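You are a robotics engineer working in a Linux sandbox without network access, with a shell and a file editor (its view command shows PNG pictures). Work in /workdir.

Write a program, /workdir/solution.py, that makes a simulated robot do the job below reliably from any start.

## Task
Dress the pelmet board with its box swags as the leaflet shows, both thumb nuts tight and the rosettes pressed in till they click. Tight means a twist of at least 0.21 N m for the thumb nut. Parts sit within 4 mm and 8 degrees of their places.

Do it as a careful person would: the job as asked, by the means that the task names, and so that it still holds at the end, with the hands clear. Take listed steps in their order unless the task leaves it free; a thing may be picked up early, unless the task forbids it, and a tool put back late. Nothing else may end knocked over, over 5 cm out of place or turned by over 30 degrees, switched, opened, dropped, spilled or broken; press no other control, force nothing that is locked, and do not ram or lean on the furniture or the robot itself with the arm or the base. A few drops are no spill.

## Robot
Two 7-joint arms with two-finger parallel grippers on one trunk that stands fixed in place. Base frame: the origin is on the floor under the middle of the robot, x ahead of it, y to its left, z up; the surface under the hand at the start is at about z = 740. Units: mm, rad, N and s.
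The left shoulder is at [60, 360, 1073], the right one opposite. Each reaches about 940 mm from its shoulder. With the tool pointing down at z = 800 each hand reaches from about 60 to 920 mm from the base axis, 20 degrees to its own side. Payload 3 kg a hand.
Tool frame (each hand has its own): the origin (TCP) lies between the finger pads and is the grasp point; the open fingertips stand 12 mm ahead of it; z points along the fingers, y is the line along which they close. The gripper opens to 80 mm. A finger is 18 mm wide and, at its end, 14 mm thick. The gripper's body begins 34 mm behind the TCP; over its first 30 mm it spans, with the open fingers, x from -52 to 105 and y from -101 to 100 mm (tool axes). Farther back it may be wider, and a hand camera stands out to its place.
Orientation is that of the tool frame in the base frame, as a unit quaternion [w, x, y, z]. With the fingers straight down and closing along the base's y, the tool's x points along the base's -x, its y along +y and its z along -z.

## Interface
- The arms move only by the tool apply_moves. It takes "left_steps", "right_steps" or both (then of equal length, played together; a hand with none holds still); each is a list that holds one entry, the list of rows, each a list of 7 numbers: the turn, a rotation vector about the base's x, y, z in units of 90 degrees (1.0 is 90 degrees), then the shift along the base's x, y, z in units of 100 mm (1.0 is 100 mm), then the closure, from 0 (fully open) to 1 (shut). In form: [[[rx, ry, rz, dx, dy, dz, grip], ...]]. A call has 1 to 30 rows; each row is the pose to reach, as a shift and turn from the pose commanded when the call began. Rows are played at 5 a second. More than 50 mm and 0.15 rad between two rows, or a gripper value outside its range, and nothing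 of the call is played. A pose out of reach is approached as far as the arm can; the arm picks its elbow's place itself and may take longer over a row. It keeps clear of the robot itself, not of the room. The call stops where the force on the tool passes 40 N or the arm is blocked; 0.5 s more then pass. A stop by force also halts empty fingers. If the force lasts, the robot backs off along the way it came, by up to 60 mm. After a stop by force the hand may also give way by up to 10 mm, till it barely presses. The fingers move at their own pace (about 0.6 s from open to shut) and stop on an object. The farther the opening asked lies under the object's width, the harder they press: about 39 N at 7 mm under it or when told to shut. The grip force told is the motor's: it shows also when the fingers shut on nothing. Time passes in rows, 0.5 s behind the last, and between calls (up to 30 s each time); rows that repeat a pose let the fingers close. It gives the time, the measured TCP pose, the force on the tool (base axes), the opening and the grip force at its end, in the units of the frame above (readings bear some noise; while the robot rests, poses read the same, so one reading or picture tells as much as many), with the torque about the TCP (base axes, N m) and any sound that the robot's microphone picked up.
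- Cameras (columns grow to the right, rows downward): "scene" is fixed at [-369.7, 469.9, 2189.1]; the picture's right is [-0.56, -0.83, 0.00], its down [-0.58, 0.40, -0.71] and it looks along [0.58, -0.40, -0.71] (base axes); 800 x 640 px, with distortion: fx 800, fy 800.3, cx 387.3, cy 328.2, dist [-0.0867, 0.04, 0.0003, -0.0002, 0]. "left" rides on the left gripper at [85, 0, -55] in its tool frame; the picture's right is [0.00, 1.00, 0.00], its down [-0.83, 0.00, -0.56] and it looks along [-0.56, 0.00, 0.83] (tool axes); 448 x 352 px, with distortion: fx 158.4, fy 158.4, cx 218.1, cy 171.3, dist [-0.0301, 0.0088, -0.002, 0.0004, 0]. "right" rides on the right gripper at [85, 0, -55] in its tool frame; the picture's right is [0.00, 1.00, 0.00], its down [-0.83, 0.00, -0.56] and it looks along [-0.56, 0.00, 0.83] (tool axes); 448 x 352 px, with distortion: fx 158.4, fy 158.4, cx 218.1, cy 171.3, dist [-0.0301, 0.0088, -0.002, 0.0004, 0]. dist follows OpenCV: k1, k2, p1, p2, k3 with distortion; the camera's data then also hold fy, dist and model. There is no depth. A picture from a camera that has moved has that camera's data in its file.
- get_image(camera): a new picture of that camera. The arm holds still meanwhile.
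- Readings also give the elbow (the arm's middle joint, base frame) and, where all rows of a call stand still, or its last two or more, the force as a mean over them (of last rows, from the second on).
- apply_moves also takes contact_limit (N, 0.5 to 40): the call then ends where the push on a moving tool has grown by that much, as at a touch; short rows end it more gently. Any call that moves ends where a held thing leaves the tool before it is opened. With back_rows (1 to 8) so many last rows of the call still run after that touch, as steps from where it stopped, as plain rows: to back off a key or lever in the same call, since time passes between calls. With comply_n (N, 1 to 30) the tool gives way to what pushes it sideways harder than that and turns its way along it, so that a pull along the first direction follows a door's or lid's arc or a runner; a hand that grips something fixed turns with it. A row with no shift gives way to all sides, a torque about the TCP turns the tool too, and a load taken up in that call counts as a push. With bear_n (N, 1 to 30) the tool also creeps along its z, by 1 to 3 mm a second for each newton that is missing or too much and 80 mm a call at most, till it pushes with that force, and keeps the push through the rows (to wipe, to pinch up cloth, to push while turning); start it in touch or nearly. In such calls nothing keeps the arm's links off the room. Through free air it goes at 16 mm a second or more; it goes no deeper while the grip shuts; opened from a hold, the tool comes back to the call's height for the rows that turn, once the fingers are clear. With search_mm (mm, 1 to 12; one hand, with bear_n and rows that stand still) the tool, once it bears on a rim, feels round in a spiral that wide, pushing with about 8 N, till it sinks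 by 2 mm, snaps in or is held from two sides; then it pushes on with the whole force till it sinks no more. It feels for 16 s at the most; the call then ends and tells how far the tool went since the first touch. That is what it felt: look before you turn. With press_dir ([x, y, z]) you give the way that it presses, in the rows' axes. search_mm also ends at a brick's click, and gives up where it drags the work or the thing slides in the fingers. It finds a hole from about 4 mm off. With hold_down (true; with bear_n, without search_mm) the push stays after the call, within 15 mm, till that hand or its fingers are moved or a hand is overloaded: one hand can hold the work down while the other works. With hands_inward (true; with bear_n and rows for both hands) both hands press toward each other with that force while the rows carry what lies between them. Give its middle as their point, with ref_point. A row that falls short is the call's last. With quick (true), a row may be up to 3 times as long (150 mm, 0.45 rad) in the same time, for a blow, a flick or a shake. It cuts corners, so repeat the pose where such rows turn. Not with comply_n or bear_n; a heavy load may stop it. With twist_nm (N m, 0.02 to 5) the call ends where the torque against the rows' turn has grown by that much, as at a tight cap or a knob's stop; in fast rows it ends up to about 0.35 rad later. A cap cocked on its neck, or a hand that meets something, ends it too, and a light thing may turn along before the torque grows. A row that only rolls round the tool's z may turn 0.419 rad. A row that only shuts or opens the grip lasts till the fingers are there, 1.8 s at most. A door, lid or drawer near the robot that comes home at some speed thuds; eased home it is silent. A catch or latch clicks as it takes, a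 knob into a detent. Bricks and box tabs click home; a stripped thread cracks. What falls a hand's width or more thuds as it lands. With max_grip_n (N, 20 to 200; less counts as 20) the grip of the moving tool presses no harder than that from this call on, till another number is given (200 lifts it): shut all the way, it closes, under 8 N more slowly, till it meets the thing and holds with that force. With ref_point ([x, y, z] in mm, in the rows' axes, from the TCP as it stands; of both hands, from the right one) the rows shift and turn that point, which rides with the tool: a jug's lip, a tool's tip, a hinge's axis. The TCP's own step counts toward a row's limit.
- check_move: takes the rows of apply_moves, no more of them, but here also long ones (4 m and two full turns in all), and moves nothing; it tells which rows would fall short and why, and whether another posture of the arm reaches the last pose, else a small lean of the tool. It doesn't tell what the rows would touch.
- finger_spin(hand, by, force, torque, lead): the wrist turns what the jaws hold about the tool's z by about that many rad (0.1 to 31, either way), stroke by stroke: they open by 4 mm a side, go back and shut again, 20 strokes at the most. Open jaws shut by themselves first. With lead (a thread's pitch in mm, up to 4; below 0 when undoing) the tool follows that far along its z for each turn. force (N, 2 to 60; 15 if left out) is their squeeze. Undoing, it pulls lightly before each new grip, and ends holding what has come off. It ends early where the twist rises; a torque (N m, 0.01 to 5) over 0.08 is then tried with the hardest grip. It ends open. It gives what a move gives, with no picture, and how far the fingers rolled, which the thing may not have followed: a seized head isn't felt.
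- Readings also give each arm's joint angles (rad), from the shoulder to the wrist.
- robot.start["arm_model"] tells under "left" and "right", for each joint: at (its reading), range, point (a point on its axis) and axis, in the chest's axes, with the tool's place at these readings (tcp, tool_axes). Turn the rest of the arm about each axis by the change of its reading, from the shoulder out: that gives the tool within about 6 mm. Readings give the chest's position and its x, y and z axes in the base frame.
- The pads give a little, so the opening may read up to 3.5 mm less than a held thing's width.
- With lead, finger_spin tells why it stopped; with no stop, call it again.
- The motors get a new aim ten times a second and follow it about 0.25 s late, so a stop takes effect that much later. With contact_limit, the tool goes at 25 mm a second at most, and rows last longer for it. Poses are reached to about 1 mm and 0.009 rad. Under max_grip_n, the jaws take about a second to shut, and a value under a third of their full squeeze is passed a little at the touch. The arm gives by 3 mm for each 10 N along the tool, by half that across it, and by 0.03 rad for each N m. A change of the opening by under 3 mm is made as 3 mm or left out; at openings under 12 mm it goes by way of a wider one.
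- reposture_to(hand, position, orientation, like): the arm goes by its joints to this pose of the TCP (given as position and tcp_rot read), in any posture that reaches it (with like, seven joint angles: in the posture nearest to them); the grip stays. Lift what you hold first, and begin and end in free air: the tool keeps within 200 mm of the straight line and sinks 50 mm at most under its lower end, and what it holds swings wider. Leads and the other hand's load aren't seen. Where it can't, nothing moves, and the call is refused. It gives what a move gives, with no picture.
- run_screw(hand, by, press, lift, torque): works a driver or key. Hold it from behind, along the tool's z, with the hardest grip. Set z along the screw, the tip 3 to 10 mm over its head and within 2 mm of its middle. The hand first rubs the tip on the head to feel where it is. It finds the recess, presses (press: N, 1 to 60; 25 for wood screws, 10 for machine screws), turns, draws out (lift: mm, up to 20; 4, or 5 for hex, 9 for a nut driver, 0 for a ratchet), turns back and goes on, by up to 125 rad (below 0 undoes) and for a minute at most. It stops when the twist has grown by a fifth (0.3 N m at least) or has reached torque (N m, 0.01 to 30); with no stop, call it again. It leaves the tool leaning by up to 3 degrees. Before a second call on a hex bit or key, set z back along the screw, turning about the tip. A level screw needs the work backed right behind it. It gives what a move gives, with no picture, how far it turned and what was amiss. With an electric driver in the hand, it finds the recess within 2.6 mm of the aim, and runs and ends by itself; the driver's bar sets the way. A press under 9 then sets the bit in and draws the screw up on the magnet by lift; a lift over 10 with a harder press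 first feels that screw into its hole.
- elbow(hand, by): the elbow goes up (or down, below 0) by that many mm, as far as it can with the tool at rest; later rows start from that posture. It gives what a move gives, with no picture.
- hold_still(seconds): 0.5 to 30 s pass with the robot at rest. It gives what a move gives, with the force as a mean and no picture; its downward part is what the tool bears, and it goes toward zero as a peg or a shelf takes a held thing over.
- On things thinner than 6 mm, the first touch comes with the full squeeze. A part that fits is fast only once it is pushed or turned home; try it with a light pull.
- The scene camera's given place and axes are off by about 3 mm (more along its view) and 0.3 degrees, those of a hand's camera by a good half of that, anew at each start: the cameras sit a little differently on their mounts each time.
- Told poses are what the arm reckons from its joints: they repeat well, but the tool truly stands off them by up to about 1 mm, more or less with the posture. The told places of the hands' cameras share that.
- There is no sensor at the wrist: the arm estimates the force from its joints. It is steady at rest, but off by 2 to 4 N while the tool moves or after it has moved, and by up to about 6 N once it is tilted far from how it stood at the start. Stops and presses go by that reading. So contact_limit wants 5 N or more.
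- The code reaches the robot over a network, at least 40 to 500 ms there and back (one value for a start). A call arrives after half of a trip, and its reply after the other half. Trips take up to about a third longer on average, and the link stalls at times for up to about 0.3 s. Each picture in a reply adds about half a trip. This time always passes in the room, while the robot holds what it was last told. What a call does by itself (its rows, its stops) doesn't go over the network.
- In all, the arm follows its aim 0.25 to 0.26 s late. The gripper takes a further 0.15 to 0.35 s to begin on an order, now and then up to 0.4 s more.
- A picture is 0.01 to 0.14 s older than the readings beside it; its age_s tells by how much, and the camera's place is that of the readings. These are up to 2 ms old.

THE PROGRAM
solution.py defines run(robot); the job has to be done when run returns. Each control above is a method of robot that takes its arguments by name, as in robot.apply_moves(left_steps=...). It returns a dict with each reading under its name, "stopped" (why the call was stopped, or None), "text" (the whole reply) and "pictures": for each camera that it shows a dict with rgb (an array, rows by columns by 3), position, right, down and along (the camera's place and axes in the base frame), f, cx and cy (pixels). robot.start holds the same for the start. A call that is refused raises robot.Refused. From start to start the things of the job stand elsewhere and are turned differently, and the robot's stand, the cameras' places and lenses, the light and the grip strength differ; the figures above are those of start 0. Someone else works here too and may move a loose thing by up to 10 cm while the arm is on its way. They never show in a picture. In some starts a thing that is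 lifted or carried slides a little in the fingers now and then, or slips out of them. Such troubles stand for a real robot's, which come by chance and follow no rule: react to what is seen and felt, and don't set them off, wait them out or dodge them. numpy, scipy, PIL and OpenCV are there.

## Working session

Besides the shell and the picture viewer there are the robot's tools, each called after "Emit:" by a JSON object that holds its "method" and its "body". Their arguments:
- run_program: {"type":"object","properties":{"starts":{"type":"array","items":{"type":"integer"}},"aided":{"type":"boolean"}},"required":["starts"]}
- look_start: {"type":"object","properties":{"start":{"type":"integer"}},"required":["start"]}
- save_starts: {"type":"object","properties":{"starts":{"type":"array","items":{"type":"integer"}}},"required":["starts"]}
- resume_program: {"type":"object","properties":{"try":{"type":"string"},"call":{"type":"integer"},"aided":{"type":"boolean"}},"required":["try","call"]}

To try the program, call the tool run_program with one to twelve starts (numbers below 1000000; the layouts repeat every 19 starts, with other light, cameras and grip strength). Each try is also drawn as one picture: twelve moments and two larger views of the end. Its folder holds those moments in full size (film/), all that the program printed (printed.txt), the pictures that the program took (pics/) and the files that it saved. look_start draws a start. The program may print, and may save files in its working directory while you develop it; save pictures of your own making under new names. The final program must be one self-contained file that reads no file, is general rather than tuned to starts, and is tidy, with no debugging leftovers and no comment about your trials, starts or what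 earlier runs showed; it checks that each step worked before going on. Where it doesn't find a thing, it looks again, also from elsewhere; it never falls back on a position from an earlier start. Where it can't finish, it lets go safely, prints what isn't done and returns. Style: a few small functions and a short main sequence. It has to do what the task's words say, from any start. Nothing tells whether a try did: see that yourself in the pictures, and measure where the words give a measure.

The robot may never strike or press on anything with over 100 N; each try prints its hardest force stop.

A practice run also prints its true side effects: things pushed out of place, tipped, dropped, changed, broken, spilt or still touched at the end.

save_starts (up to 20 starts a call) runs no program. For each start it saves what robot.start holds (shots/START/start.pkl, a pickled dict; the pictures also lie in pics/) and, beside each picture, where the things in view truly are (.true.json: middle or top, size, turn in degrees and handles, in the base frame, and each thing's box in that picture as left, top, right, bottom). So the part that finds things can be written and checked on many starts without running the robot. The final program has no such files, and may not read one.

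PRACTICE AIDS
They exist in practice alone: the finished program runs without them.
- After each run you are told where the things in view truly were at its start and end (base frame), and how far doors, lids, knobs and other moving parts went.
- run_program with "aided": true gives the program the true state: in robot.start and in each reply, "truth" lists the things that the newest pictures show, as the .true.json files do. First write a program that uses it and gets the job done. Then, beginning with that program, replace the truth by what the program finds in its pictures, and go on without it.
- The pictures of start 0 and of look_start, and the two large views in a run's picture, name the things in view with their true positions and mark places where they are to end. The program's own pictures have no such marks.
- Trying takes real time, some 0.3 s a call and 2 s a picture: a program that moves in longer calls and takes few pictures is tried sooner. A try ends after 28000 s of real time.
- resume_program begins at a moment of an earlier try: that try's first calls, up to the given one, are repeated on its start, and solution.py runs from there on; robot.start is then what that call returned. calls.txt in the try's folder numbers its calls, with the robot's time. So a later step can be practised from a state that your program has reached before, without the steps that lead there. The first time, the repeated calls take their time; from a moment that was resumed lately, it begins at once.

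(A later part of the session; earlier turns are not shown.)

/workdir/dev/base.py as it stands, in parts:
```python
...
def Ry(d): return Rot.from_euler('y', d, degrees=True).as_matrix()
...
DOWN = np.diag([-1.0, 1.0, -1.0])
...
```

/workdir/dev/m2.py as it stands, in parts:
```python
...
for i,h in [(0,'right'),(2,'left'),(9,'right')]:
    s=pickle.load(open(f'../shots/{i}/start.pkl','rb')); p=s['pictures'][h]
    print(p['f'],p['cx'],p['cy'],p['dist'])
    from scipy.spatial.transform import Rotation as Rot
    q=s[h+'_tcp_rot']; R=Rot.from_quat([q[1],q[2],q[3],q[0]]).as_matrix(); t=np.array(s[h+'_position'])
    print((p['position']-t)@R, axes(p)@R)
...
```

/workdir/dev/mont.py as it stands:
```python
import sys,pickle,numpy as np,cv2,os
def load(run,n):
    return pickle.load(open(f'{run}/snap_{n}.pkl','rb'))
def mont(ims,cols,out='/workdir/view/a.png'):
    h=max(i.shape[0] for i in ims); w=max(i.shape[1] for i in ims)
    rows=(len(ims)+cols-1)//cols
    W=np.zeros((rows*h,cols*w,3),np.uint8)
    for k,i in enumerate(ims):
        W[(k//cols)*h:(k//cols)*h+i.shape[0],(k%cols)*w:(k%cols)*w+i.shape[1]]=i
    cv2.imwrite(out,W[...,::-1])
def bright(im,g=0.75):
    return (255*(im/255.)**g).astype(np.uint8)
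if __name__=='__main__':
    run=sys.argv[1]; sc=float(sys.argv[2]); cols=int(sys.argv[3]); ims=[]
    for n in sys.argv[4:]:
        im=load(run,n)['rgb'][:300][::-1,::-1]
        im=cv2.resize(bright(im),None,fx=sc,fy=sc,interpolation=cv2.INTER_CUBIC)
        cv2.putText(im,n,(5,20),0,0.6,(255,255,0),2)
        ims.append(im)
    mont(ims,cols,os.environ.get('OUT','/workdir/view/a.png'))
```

View /workdir/view/a.png

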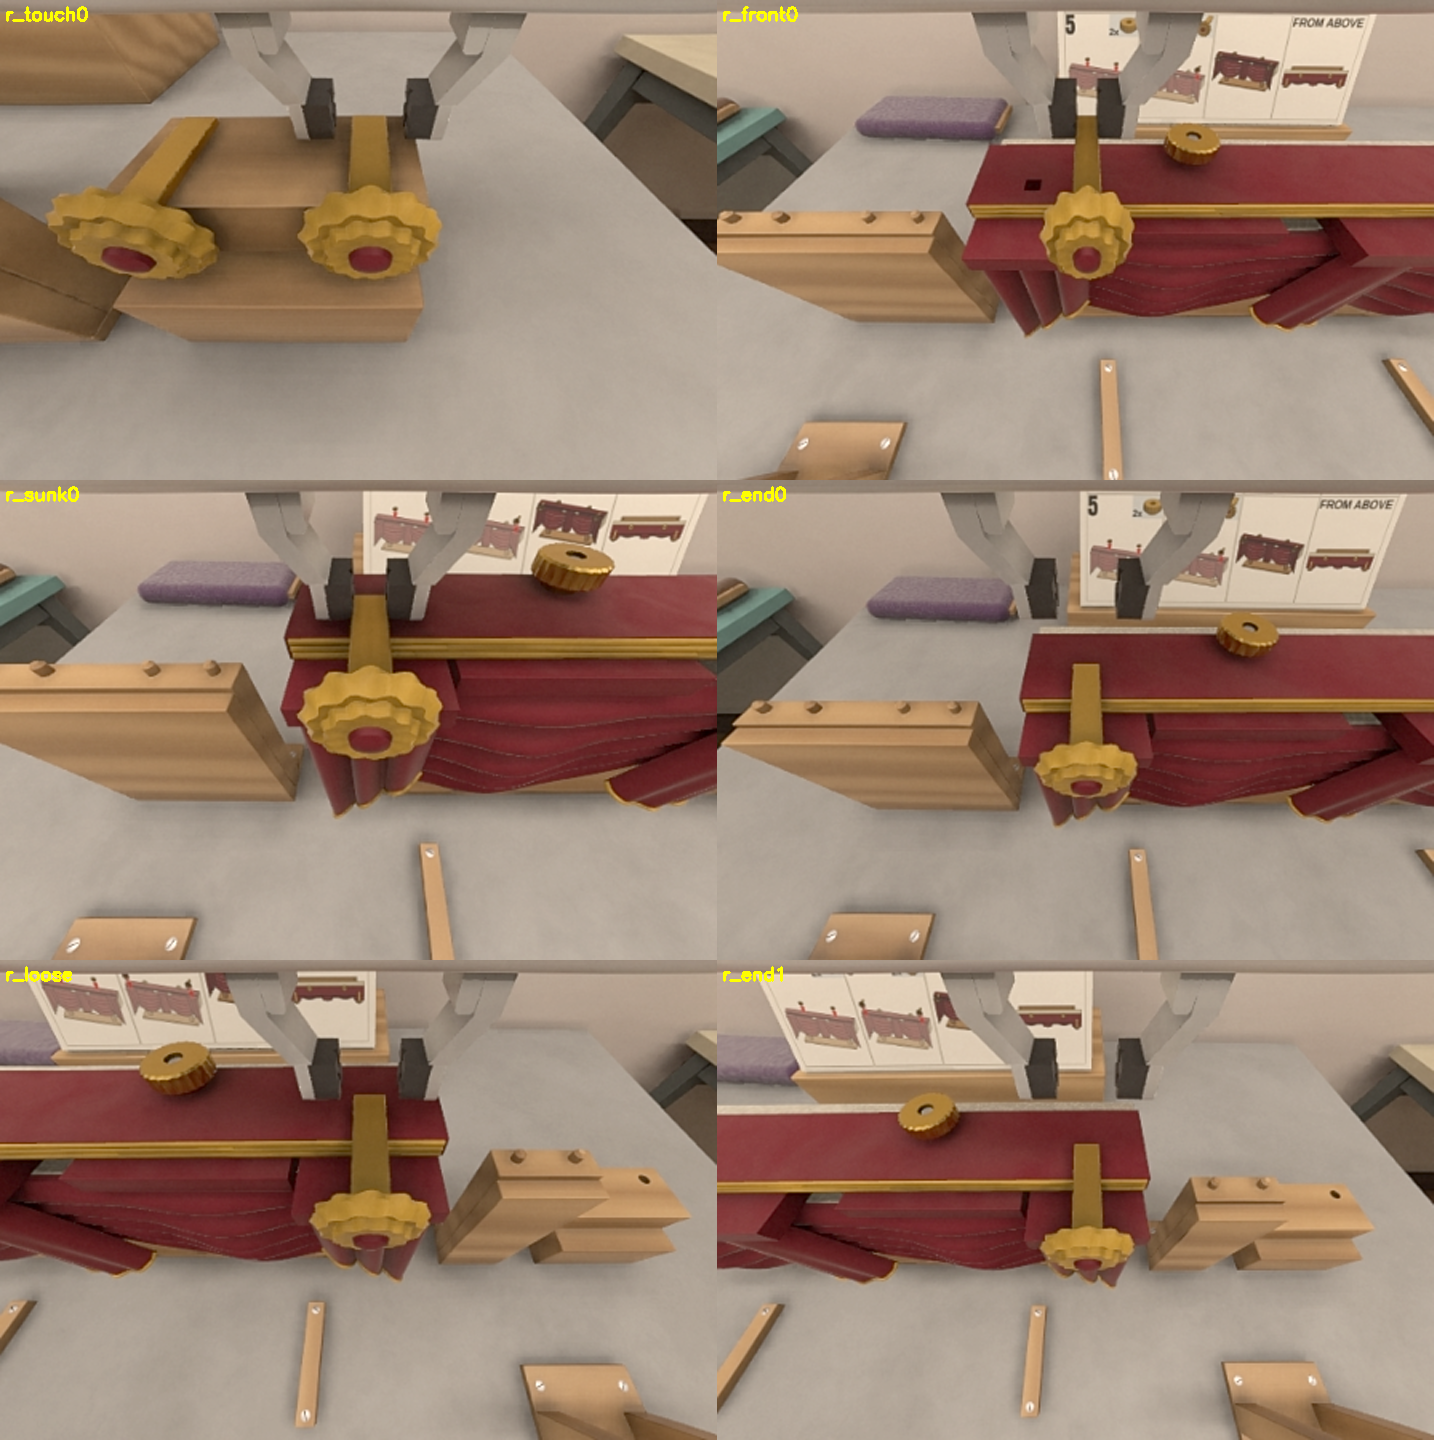

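```bash
cd /workdir
cat > dev/m4.py <<'EOF'
import sys; sys.path.insert(0,'dev')
from geo import *
ims=[]
for s in (0,3,6,11,15,17):
    st=pickle.load(open(f'shots/{s}/start.pkl','rb'))
    for h in ('left','right'):
        im=st['pictures'][h]['rgb'][::-1,::-1].copy(); cv2.putText(im,f'{s} {h}',(5,20),0,0.6,(255,255,0),2); ims.append(im)
for s in range(19):
    st=pickle.load(open(f'shots/{s}/start.pkl','rb'))
    print(s,[ (st[h+'_position'],np.round(st['pictures'][h]['rgb'][305:345,150:300].reshape(-1,3).mean(0))) for h in ('left','right')], st['left_tcp_rot'], st['right_tcp_rot'])
mont(ims,4)
EOF
python3 dev/m4.py
```

```text
0 [([586.5, 300.6, 1166.2], array([130., 120., 110.])), ([496.4, -169.4, 1168.3], array([126., 113., 103.]))] [0.0, 0.001, 1.0, 0.0] [0.0, 0.0, 1.0, 0.0]
1 [([526.8, 240.3, 1223.4], array([104., 100.,  95.])), ([590.5, -203.5, 1208.0], array([98., 96., 91.]))] [0.0, 0.0, 1.0, 0.0] [0.0, 0.0, 1.0, 0.0]
2 [([597.4, 211.5, 1221.8], array([156., 149., 143.])), ([644.3, -200.0, 1120.3], array([133., 119., 109.]))] [0.0, 0.0, 1.0, 0.0] [0.0, 0.0, 1.0, 0.0]
3 [([520.3, 287.1, 1145.9], array([139., 135., 128.])), ([556.9, -216.9, 1220.4], array([131., 118., 109.]))] [0.0, 0.001, 1.0, 0.0] [0.0, 0.0, 1.0, 0.0]
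4 [([571.5, 274.9, 1226.7], array([177., 161., 145.])), ([624.0, -208.9, 1172.8], array([186., 177., 163.]))] [0.0, 0.0, 1.0, 0.0] [0.0, 0.0, 1.0, 0.0]
5 [([564.7, 266.7, 1179.6], array([114., 112., 108.])), ([512.7, -200.7, 1126.6], array([110., 111., 110.]))] [0.0, 0.001, 1.0, 0.001] [0.0, 0.001, 1.0, 0.0]
6 [([563.3, 335.3, 1166.5], array([142., 134., 127.])), ([606.8, -197.2, 1224.0], array([160., 151., 142.]))] [0.0, 0.0, 1.0, 0.0] [0.0, 0.001, 1.0, 0.0]
7 [([551.3, 325.4, 1152.1], array([115., 107.,  98.])), ([659.2, -178.7, 1118.2], array([139., 125., 109.]))] [0.0, -0.002, 1.0, -0.001] [0.0, 0.001, 1.0, 0.0]
8 [([604.2, 246.2, 1210.0], array([125., 121., 117.])), ([605.9, -176.8, 1122.7], array([106., 104.,  98.]))] [-0.001, 0.0, 1.0, 0.0] [0.0, -0.001, 1.0, -0.001]
9 [([631.1, 266.3, 1171.3], array([122., 113., 102.])), ([501.6, -198.4, 1225.5], array([153., 133., 117.]))] [0.0, 0.0, 1.0, 0.0] [-0.001, 0.0, 1.0, 0.0]
10 [([633.9, 234.4, 1214.4], array([132., 128., 120.])), ([535.8, -178.1, 1177.9], array([116., 113., 106.]))] [0.0, 0.0, 1.0, 0.0] [0.001, 0.001, 1.0, 0.001]
11 [([500.1, 225.5, 1205.5], array([111., 108., 102.])), ([582.5, -186.3, 1213.7], array([97., 93., 86.]))] [0.0, 0.0, 1.0, 0.0] [0.002, -0.001, 1.0, -0.002]
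12 [([556.6, 237.7, 1200.5], array([111., 109., 106.])), ([484.7, -223.9, 1161.5], array([96., 92., 86.]))] [0.0, 0.001, 1.0, 0.0] [0.0, 0.002, 1.0, 0.0]
13 [([520.2, 241.2, 1145.7], array([122., 119., 115.])), ([610.7, -261.5, 1180.2], array([123., 114., 104.]))] [0.0, 0.0, 1.0, 0.0] [0.0, -0.001, 1.0, 0.0]
14 [([606.1, 330.7, 1137.3], array([124., 113., 103.])), ([519.4, -136.8, 1150.8], array([122., 112., 102.]))] [0.0, 0.0, 1.0, 0.0] [-0.001, -0.001, 1.0, 0.0]
15 [([532.0, -76.1, 1193.0], array([157., 148., 139.])), ([68.8, -779.8, 1206.2], array([130., 123., 114.]))] [0.001, 0.0, 1.0, 0.0] [0.0, 0.0, 1.0, 0.0]
16 [([537.0, 204.3, 1172.3], array([152., 141., 128.])), ([596.4, -262.0, 1171.6], array([133., 124., 112.]))] [-0.001, 0.0, 1.0, 0.0] [0.0, 0.0, 1.0, 0.0]
17 [([525.6, 247.4, 1178.3], array([130., 132., 129.])), ([507.3, -200.8, 1218.3], array([147., 144., 139.]))] [0.0, 0.001, 1.0, 0.0] [0.0, 0.001, 1.0, 0.001]
18 [([573.6, 217.0, 1185.1], array([148., 134., 117.])), ([552.4, -186.5, 1172.4], array([159., 147., 130.]))] [-0.001, 0.0, 1.0, 0.0] [0.0, 0.0, 1.0, 0.0]
```

View /workdir/view/a.png

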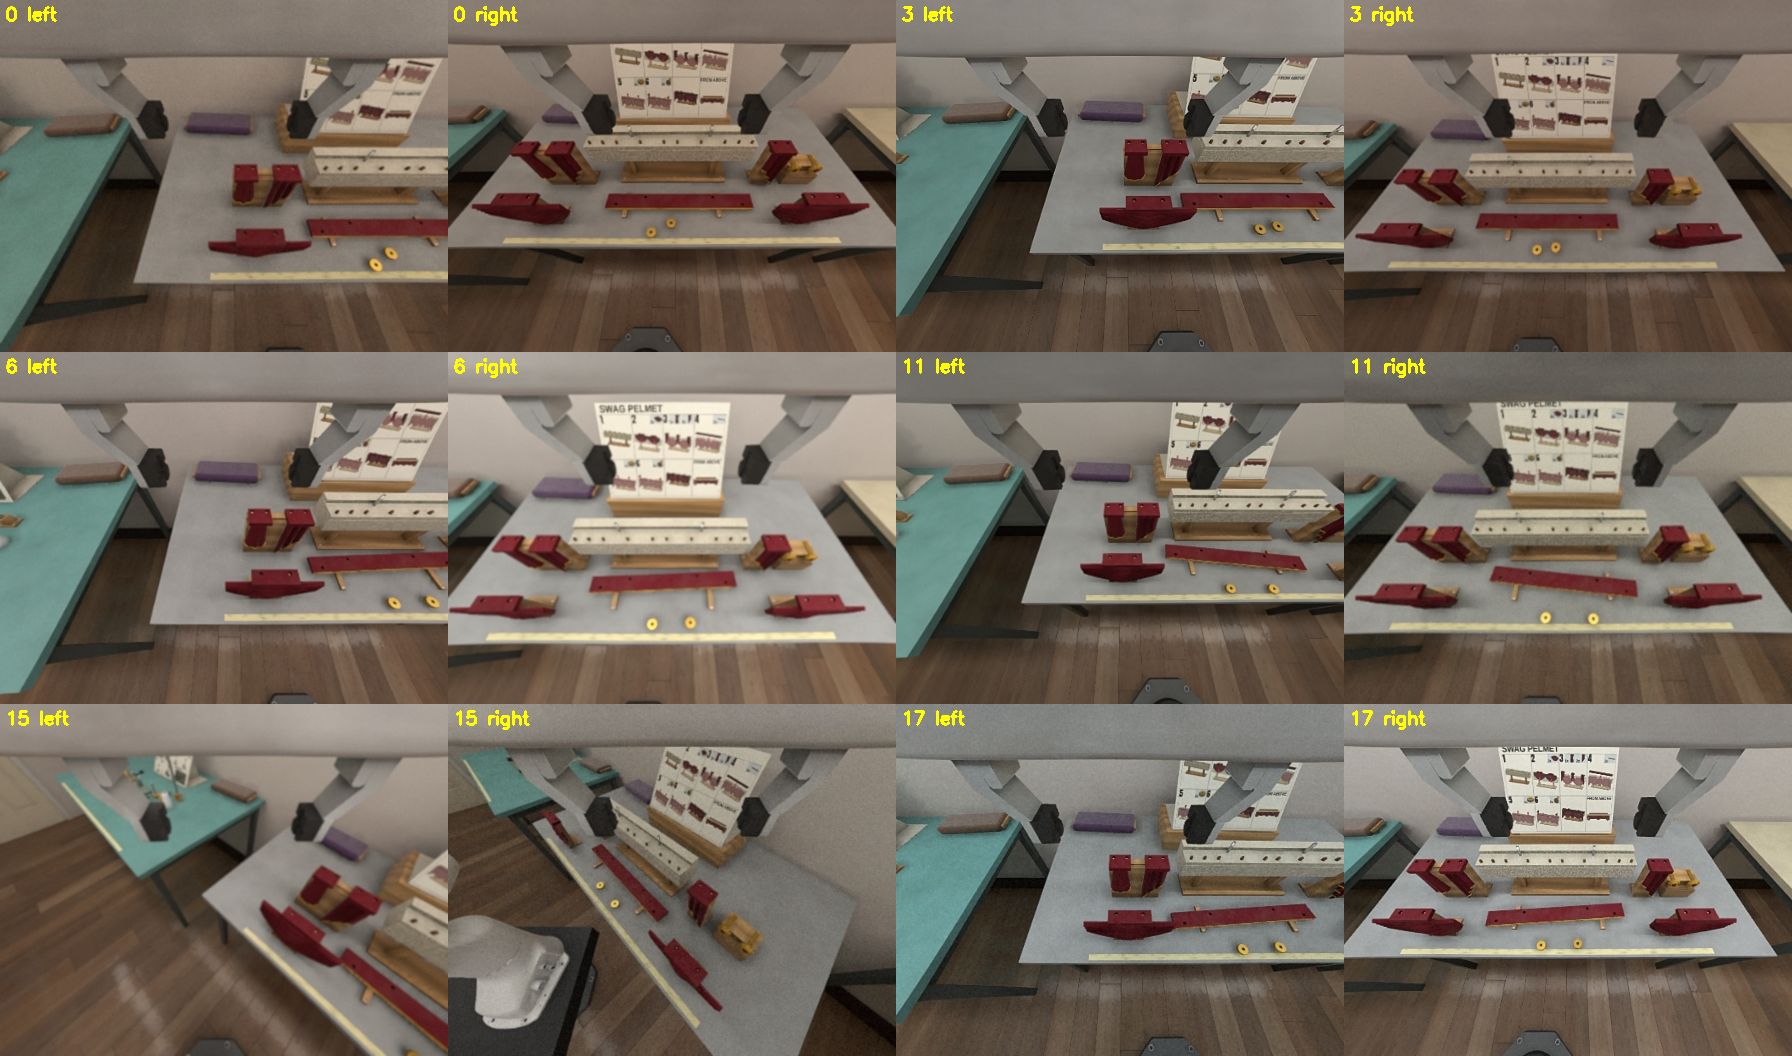

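```bash
cd /workdir
python3 -c "
import pickle,json
st=pickle.load(open('shots/0/start.pkl','rb'))
print(st.keys()); print(json.dumps(st['arm_model'])[:1500])
import glob
for s in range(19):
    t=json.load(open(glob.glob(f'shots/{s}/pics/*right.true.json')[0]))
    t=t if isinstance(t,list) else t['things'] if 'things' in t else t
    print(s,[(x.get('name')[:5],x.get('middle',x.get('centre'))[:2],x.get('turn',x.get('yaw'))) for x in t if x['name'] in('cover strip','thumb nut')])
"
```

```text
dict_keys(['stopped', 'text', 'clock', 'left_position', 'left_tcp_rot', 'left_force', 'left_ft_torque', 'left_opening', 'left_grip_force', 'left_joint angles', 'left_elbow', 'right_position', 'right_tcp_rot', 'right_force', 'right_ft_torque', 'right_opening', 'right_grip_force', 'right_joint angles', 'right_elbow', 'chest position', 'chest axes', 'pictures', 'arm_model'])
{"left": {"at": [0.07505, -0.10315, 0.03526, 1.9429, 0.00367, 1.30149, 0.10856], "range": [[-2.86234, 2.86234], [-1.72788, 1.72788], [-2.86234, 2.86234], [0.10472, 3.03687], [-2.86234, 2.86234], [-0.57596, 3.12414], [-3.64774, 2.07694]], "point": [[60.0, 360.0, 0.0], [60.0, 360.0, 0.0], [27.6, 362.4, 314.3], [109.1, 353.4, 322.8], [498.9, 310.4, 300.3], [498.9, 310.4, 300.3], [586.4, 300.8, 193.3]], "axis": [[0.0, 0.0, -1.0], [0.0749, 0.9972, 0.0], [0.1027, -0.0077, -0.9947], [0.1099, 0.9939, 0.0036], [-0.9583, 0.105, 0.2658], [0.1089, 0.9941, 0.0], [-0.0003, 0.0, 1.0]], "slides": [false, false, false, false, false, false, false], "tcp": [586.4, 300.8, 93.3], "tool_axes": [[-1.0, 0.0006, -0.0003], [0.0006, 1.0, 0.0], [0.0003, 0.0, -1.0]]}, "right": {"at": [0.24853, -0.27, 0.14608, 2.11028, 0.04032, 1.29887, 0.37891], "range": [[-2.86234, 2.86234], [-1.72788, 1.72788], [-2.86234, 2.86234], [0.10472, 3.03687], [-2.86234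, 2.86234], [-0.57596, 3.12414], [-3.64774, 2.07694]], "point": [[60.0, -360.0, 0.0], [60.0, -360.0, 0.0], [-21.7, -380.7, 304.6], [51.6, -349.7, 326.3], [414.6, -201.7, 302.5], [414.6, -201.7, 302.5], [496.4, -169.2, 195.5]], "axis": [[0.0, 0.0, 1.0], [-0.246, 0.9693, 0.0], [-0.2585, -0.0656, 0.9638], [-0.3794, 0.9244, -0.0388], [0.895, 0.3561, -0.2688], [-0.3697, 0.9292, 0.0], [-0.0002, -0.0001, -1.0]], "slides": [false, false, false, false, false, false, false], "tcp": [496.4, -169.2, 95.5], "tool_axes": [[-1.0, 0.0003, 0.0002], [0.0003, 1.0, -0.0001], [-0.000
0 [('cover', [647.0, -173.0], -90.0), ('thumb', [576.0, -149.0], -62.0), ('thumb', [548.0, -91.0], -84.0)]
1 [('cover', [665.0, -131.0], -95.0), ('thumb', [560.0, -51.0], -120.0), ('thumb', [583.0, -154.0], -87.0)]
2 [('cover', [650.0, -170.0], -90.0), ('thumb', [586.0, -142.0], -96.0), ('thumb', [573.0, -209.0], -102.0)]
3 [('cover', [657.0, -127.0], -90.0), ('thumb', [576.0, -159.0], -100.0), ('thumb', [569.0, -102.0], -119.0)]
4 [('cover', [667.0, -142.0], -99.0), ('thumb', [555.0, -64.0], -104.0), ('thumb', [551.0, -140.0], -95.0)]
5 [('cover', [641.0, -157.0], -87.0), ('thumb', [552.0, -100.0], -100.0), ('thumb', [552.0, -173.0], -115.0)]
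6 [('cover', [679.0, -151.0], -88.0), ('thumb', [558.0, -123.0], -122.0), ('thumb', [561.0, -233.0], -81.0)]
7 [('cover', [650.0, -135.0], -86.0), ('thumb', [554.0, -52.0], -74.0), ('thumb', [550.0, -140.0], -80.0)]
8 [('cover', [645.0, -171.0], -91.0), ('thumb', [560.0, -121.0], -105.0), ('thumb', [556.0, -189.0], -74.0)]
9 [('cover', [685.0, -147.0], -89.0), ('thumb', [598.0, -89.0], -63.0), ('thumb', [617.0, -241.0], -79.0)]
10 [('cover', [641.0, -142.0], -89.0), ('thumb', [546.0, -117.0], -81.0), ('thumb', [577.0, -243.0], -85.0)]
11 [('cover', [654.0, -150.0], -96.0), ('thumb', [549.0, -105.0], -70.0), ('thumb', [546.0, -242.0], -93.0)]
12 [('cover', [676.0, -141.0], -94.0), ('thumb', [555.0, -13.0], -107.0), ('thumb', [550.0, -263.0], -116.0)]
13 [('cover', [650.0, -132.0], -90.0), ('thumb', [562.0, -8.0], -110.0), ('thumb', [558.0, -250.0], -93.0)]
14 [('cover', [656.0, -137.0], -92.0), ('thumb', [550.0, -16.0], -109.0), ('thumb', [559.0, -253.0], -112.0)]
15 [('cover', [365.0, -569.0], -137.0), ('thumb', [324.0, -480.0], -151.0), ('thumb', [244.0, -556.0], -119.0)]
16 [('cover', [674.0, -169.0], -86.0), ('thumb', [548.0, -76.0], -82.0), ('thumb', [563.0, -249.0], -107.0)]
17 [('cover', [646.0, -141.0], -86.0), ('thumb', [543.0, -99.0], -86.0), ('thumb', [548.0, -214.0], -82.0)]
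18 [('cover', [656.0, -150.0], -88.0), ('thumb', [566.0, -109.0], -114.0), ('thumb', [546.0, -185.0], -79.0)]
```

```bash
cd /workdir && ls && cat dev/base.py && cat dev/geo.py && cat dev/mont.py
```

```text
dev
pics
runs
shots
solution.py
start0
view
import numpy as np, cv2, pickle, os
np.set_printoptions(suppress=True)
from scipy.spatial.transform import Rotation as Rot

def quat_R(q):
    return Rot.from_quat([q[1], q[2], q[3], q[0]]).as_matrix()
def Rz(d): return Rot.from_euler('z', d, degrees=True).as_matrix()
def Ry(d): return Rot.from_euler('y', d, degrees=True).as_matrix()
def Rx(d): return Rot.from_euler('x', d, degrees=True).as_matrix()
DOWN = np.diag([-1.0, 1.0, -1.0])
CAM = np.array([85.0, 0, -55])

class Bot:
    def __init__(s, robot):
        s.r = robot; s.last = robot.start; s.grip = {'left': 0.0, 'right': 0.0}; s.n = 0
    def pose(s, h):
        return np.array(s.last[h + '_position'], float), quat_R(s.last[h + '_tcp_rot'])
    def go(s, h, p=None, R=None, grip=None, step=40.0, rstep=0.13, hold=0, **kw):
        while True:
            p0, R0 = s.pose(h)
            p1 = p0 if p is None else np.array(p, float)
            R1 = R0 if R is None else R
            rv = Rot.from_matrix(R1 @ R0.T).as_rotvec()
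            n = max(1, int(np.ceil(max(np.linalg.norm(p1 - p0) / step, np.linalg.norm(rv) / rstep))))
            if grip is not None: s.grip[h] = grip
            m = min(n, 30 - hold)
            rows = [list(rv * (i / n) / (np.pi / 2)) + list((p1 - p0) * (i / n) / 100) + [s.grip[h]] for i in range(1, m + 1)]
            rows += [rows[-1]] * hold
            s.last = s.r.apply_moves(**{h + '_steps': [[[float(v) for v in r] for r in rows]]}, **kw)
            if s.last['stopped']: print('STOPPED', s.last['stopped'])
            if m == n or s.last['stopped']: return s.last
    def snap(s, cam, name):
        rep = s.r.get_image(camera=cam)
        pic = dict(rep['pictures'][cam])
        pic['state'] = {k: v for k, v in s.last.items() if k != 'pictures'}
        pickle.dump(pic, open(f'snap_{name}.pkl', 'wb'))
        return pic
    def view(s, h, target, dist, yaw, pitch, name):
        """camera looks at target from dist; pitch = degrees under level, yaw = heading"""
        R = Rz(yaw) @ Ry(pitch - 55.72) @ DOWN
        along = R @ np.array([-0.5632, 0, 0.8263])
        c = np.array(target, float) - dist * along
        s.go(h, c - R @ CAM, R)
        print(name, np.round(c - R @ CAM), s.last[h + '_position'], s.last[h + '_joint angles'])
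        return s.snap(h, name)
    def fine(s, h, p, R=None, n=3, **kw):
        for i in range(n):
            s.go(h, p, R, **kw)
            p0, R0 = s.pose(h)
            if s.last['stopped'] or (np.linalg.norm(p0 - p) < 0.25 and (R is None or Rot.from_matrix(R @ R0.T).magnitude() < 0.002)): break
        return s.last
    def rel(s, h, d=(0, 0, 0), n=1, grip=None, hold=0, rv=(0, 0, 0), **kw):
        if grip is not None: s.grip[h] = grip
        rows = [list(np.array(rv) * i / n / (np.pi / 2)) + list(np.array(d) * i / n / 100) + [s.grip[h]] for i in range(1, n + 1)]
        rows += [rows[-1]] * hold
        s.last = s.r.apply_moves(**{h + '_steps': [[[float(v) for v in r] for r in rows]]}, **kw)
        return s.last
    def say(s, h, tag):
        l = s.last; p, R = s.pose(h)
        e = Rot.from_matrix(R @ DOWN.T).as_euler('xyz', degrees=True)
        extra = [x[:150] for x in l['text'].split('\n') if not x.startswith(('left', 'right', 'chest', 'clock', 'truth', 'head', 'stops so'))]
        print(tag, 't', l['clock'], 'p', p, 'e', np.round(e, 2), 'F', l[h + '_force'], 'T', l[h + '_ft_torque'], 'o', l[h + '_opening'], l[h + '_grip_force'], extra)
    def truth(s, h, name):
        for t in s.last.get('truth', []):
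            if name in t['name']: print('    ', t['name'], t['centre'], t['yaw'], t['tilt'], t['foot_top_z'])
import numpy as np, cv2, pickle, json
from mont import *
def axes(pic): return np.array([pic['right'],pic['down'],pic['along']],float)
def Kd(pic): return np.array([[pic['f'],0,pic['cx']],[0,pic.get('fy',pic['f']),pic['cy']],[0,0,1.]]), np.array(pic['dist'],float)
def project(pic,P):
    P=np.asarray(P,float); c=(P-np.array(pic['position']))@axes(pic).T
    x=c[...,0]/c[...,2]; y=c[...,1]/c[...,2]; k1,k2,p1,p2,k3=pic['dist']
    r=x*x+y*y; s=1+k1*r+k2*r*r+k3*r**3
    u=x*s+2*p1*x*y+p2*(r+2*x*x); v=y*s+p1*(r+2*y*y)+2*p2*x*y
    uv=np.stack([u*pic['f']+pic['cx'],v*pic.get('fy',pic['f'])+pic['cy']],-1)
    uv[(c[...,2]<=1)|(r>5)]=-1e4
    return uv
def ray(pic,uv):
    K,d=Kd(pic); n=cv2.undistortPointsIter(np.array(uv,float).reshape(-1,1,2),K,d,None,None,(3,30,1e-9)).reshape(-1,2)
    r=np.c_[n,np.ones(len(n))]@axes(pic); return r/np.linalg.norm(r,axis=1)[:,None]
def onz(pic,uv,z):
    r=ray(pic,uv); p=np.array(pic['position']); return p+r*((z-p[2])/r[:,2])[:,None]
def tri(obs):
    A=np.zeros((3,3)); b=np.zeros(3)
    for pic,uv in obs:
        r=ray(pic,uv)[0]; M=np.eye(3)-np.outer(r,r); A+=M; b+=M@np.array(pic['position'])
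    P=np.linalg.solve(A,b)
    return P,[np.round(np.linalg.norm(project(pic,P[None])[0]-uv),2) for pic,uv in obs]
def plane(pic,o,eu,ev,ur,vr,s=4,grid=10,g=0.75,lab=''):
    """picture resampled on plane o+u*eu+v*ev; u runs right (ur[0]->ur[1]), v runs down"""
    us=np.arange(0,abs(ur[1]-ur[0])*s)/s*np.sign(ur[1]-ur[0])+ur[0]
    vs=np.arange(0,abs(vr[1]-vr[0])*s)/s*np.sign(vr[1]-vr[0])+vr[0]
    U,V=np.meshgrid(us,vs); P=np.array(o,float)+U[...,None]*np.array(eu)+V[...,None]*np.array(ev)
    uv=project(pic,P).astype(np.float32)
    im=bright(cv2.remap(pic['rgb'],uv[...,0],uv[...,1],cv2.INTER_CUBIC),g)
    if grid:
        ov=im.copy()
        for u in np.arange(np.ceil(min(ur)/grid)*grid,max(ur),grid):
            c=int(round(abs(u-ur[0])*s)); cv2.line(ov,(c,0),(c,im.shape[0]),(0,255,255),1)
        for v in np.arange(np.ceil(min(vr)/grid)*grid,max(vr),grid):
            c=int(round(abs(v-vr[0])*s)); cv2.line(ov,(0,c),(im.shape[1],c),(0,255,255),1)
        im=cv2.addWeighted(im,0.75,ov,0.25,0)
        for u in np.arange(np.ceil(min(ur)/grid/2)*grid*2,max(ur),grid*2):
            cv2.putText(im,str(int(u)),(int(abs(u-ur[0])*s)-12,12),0,0.38,(0,0,255),1)
        for v in np.arange(np.ceil(min(vr)/grid)*grid,max(vr),grid):
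            cv2.putText(im,str(int(v)),(0,int(abs(v-vr[0])*s)+4),0,0.38,(0,0,255),1)
    cv2.putText(im,lab,(40,30),0,0.5,(255,255,0),1)
    return im
def top(pic,z,xr,yr,**k):
    return plane(pic,[0,0,z],[0,1,0],[1,0,0],(max(yr),min(yr)),(max(xr),min(xr)),**k)
def front(pic,x,yr,zr,**k):
    return plane(pic,[x,0,0],[0,1,0],[0,0,1],(max(yr),min(yr)),(max(zr),min(zr)),**k)
def side(pic,y,xr,zr,**k):
    return plane(pic,[0,y,0],[1,0,0],[0,0,1],(max(xr),min(xr)),(max(zr),min(zr)),**k)
def loadpng(path):
    p=json.load(open(path[:-4]+'.json')); p['rgb']=cv2.imread(path)[...,::-1].copy(); return p
import sys,pickle,numpy as np,cv2,os
def load(run,n):
    return pickle.load(open(f'{run}/snap_{n}.pkl','rb'))
def mont(ims,cols,out='/workdir/view/a.png'):
    h=max(i.shape[0] for i in ims); w=max(i.shape[1] for i in ims)
    rows=(len(ims)+cols-1)//cols
    W=np.zeros((rows*h,cols*w,3),np.uint8)
    for k,i in enumerate(ims):
        W[(k//cols)*h:(k//cols)*h+i.shape[0],(k%cols)*w:(k%cols)*w+i.shape[1]]=i
    cv2.imwrite(out,W[...,::-1])
def bright(im,g=0.75):
    return (255*(im/255.)**g).astype(np.uint8)
if __name__=='__main__':
    run=sys.argv[1]; sc=float(sys.argv[2]); cols=int(sys.argv[3]); ims=[]
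    for n in sys.argv[4:]:
        im=load(run,n)['rgb'][:300][::-1,::-1]
        im=cv2.resize(bright(im),None,fx=sc,fy=sc,interpolation=cv2.INTER_CUBIC)
        cv2.putText(im,n,(5,20),0,0.6,(255,255,0),2)
        ims.append(im)
    mont(ims,cols,os.environ.get('OUT','/workdir/view/a.png'))
```

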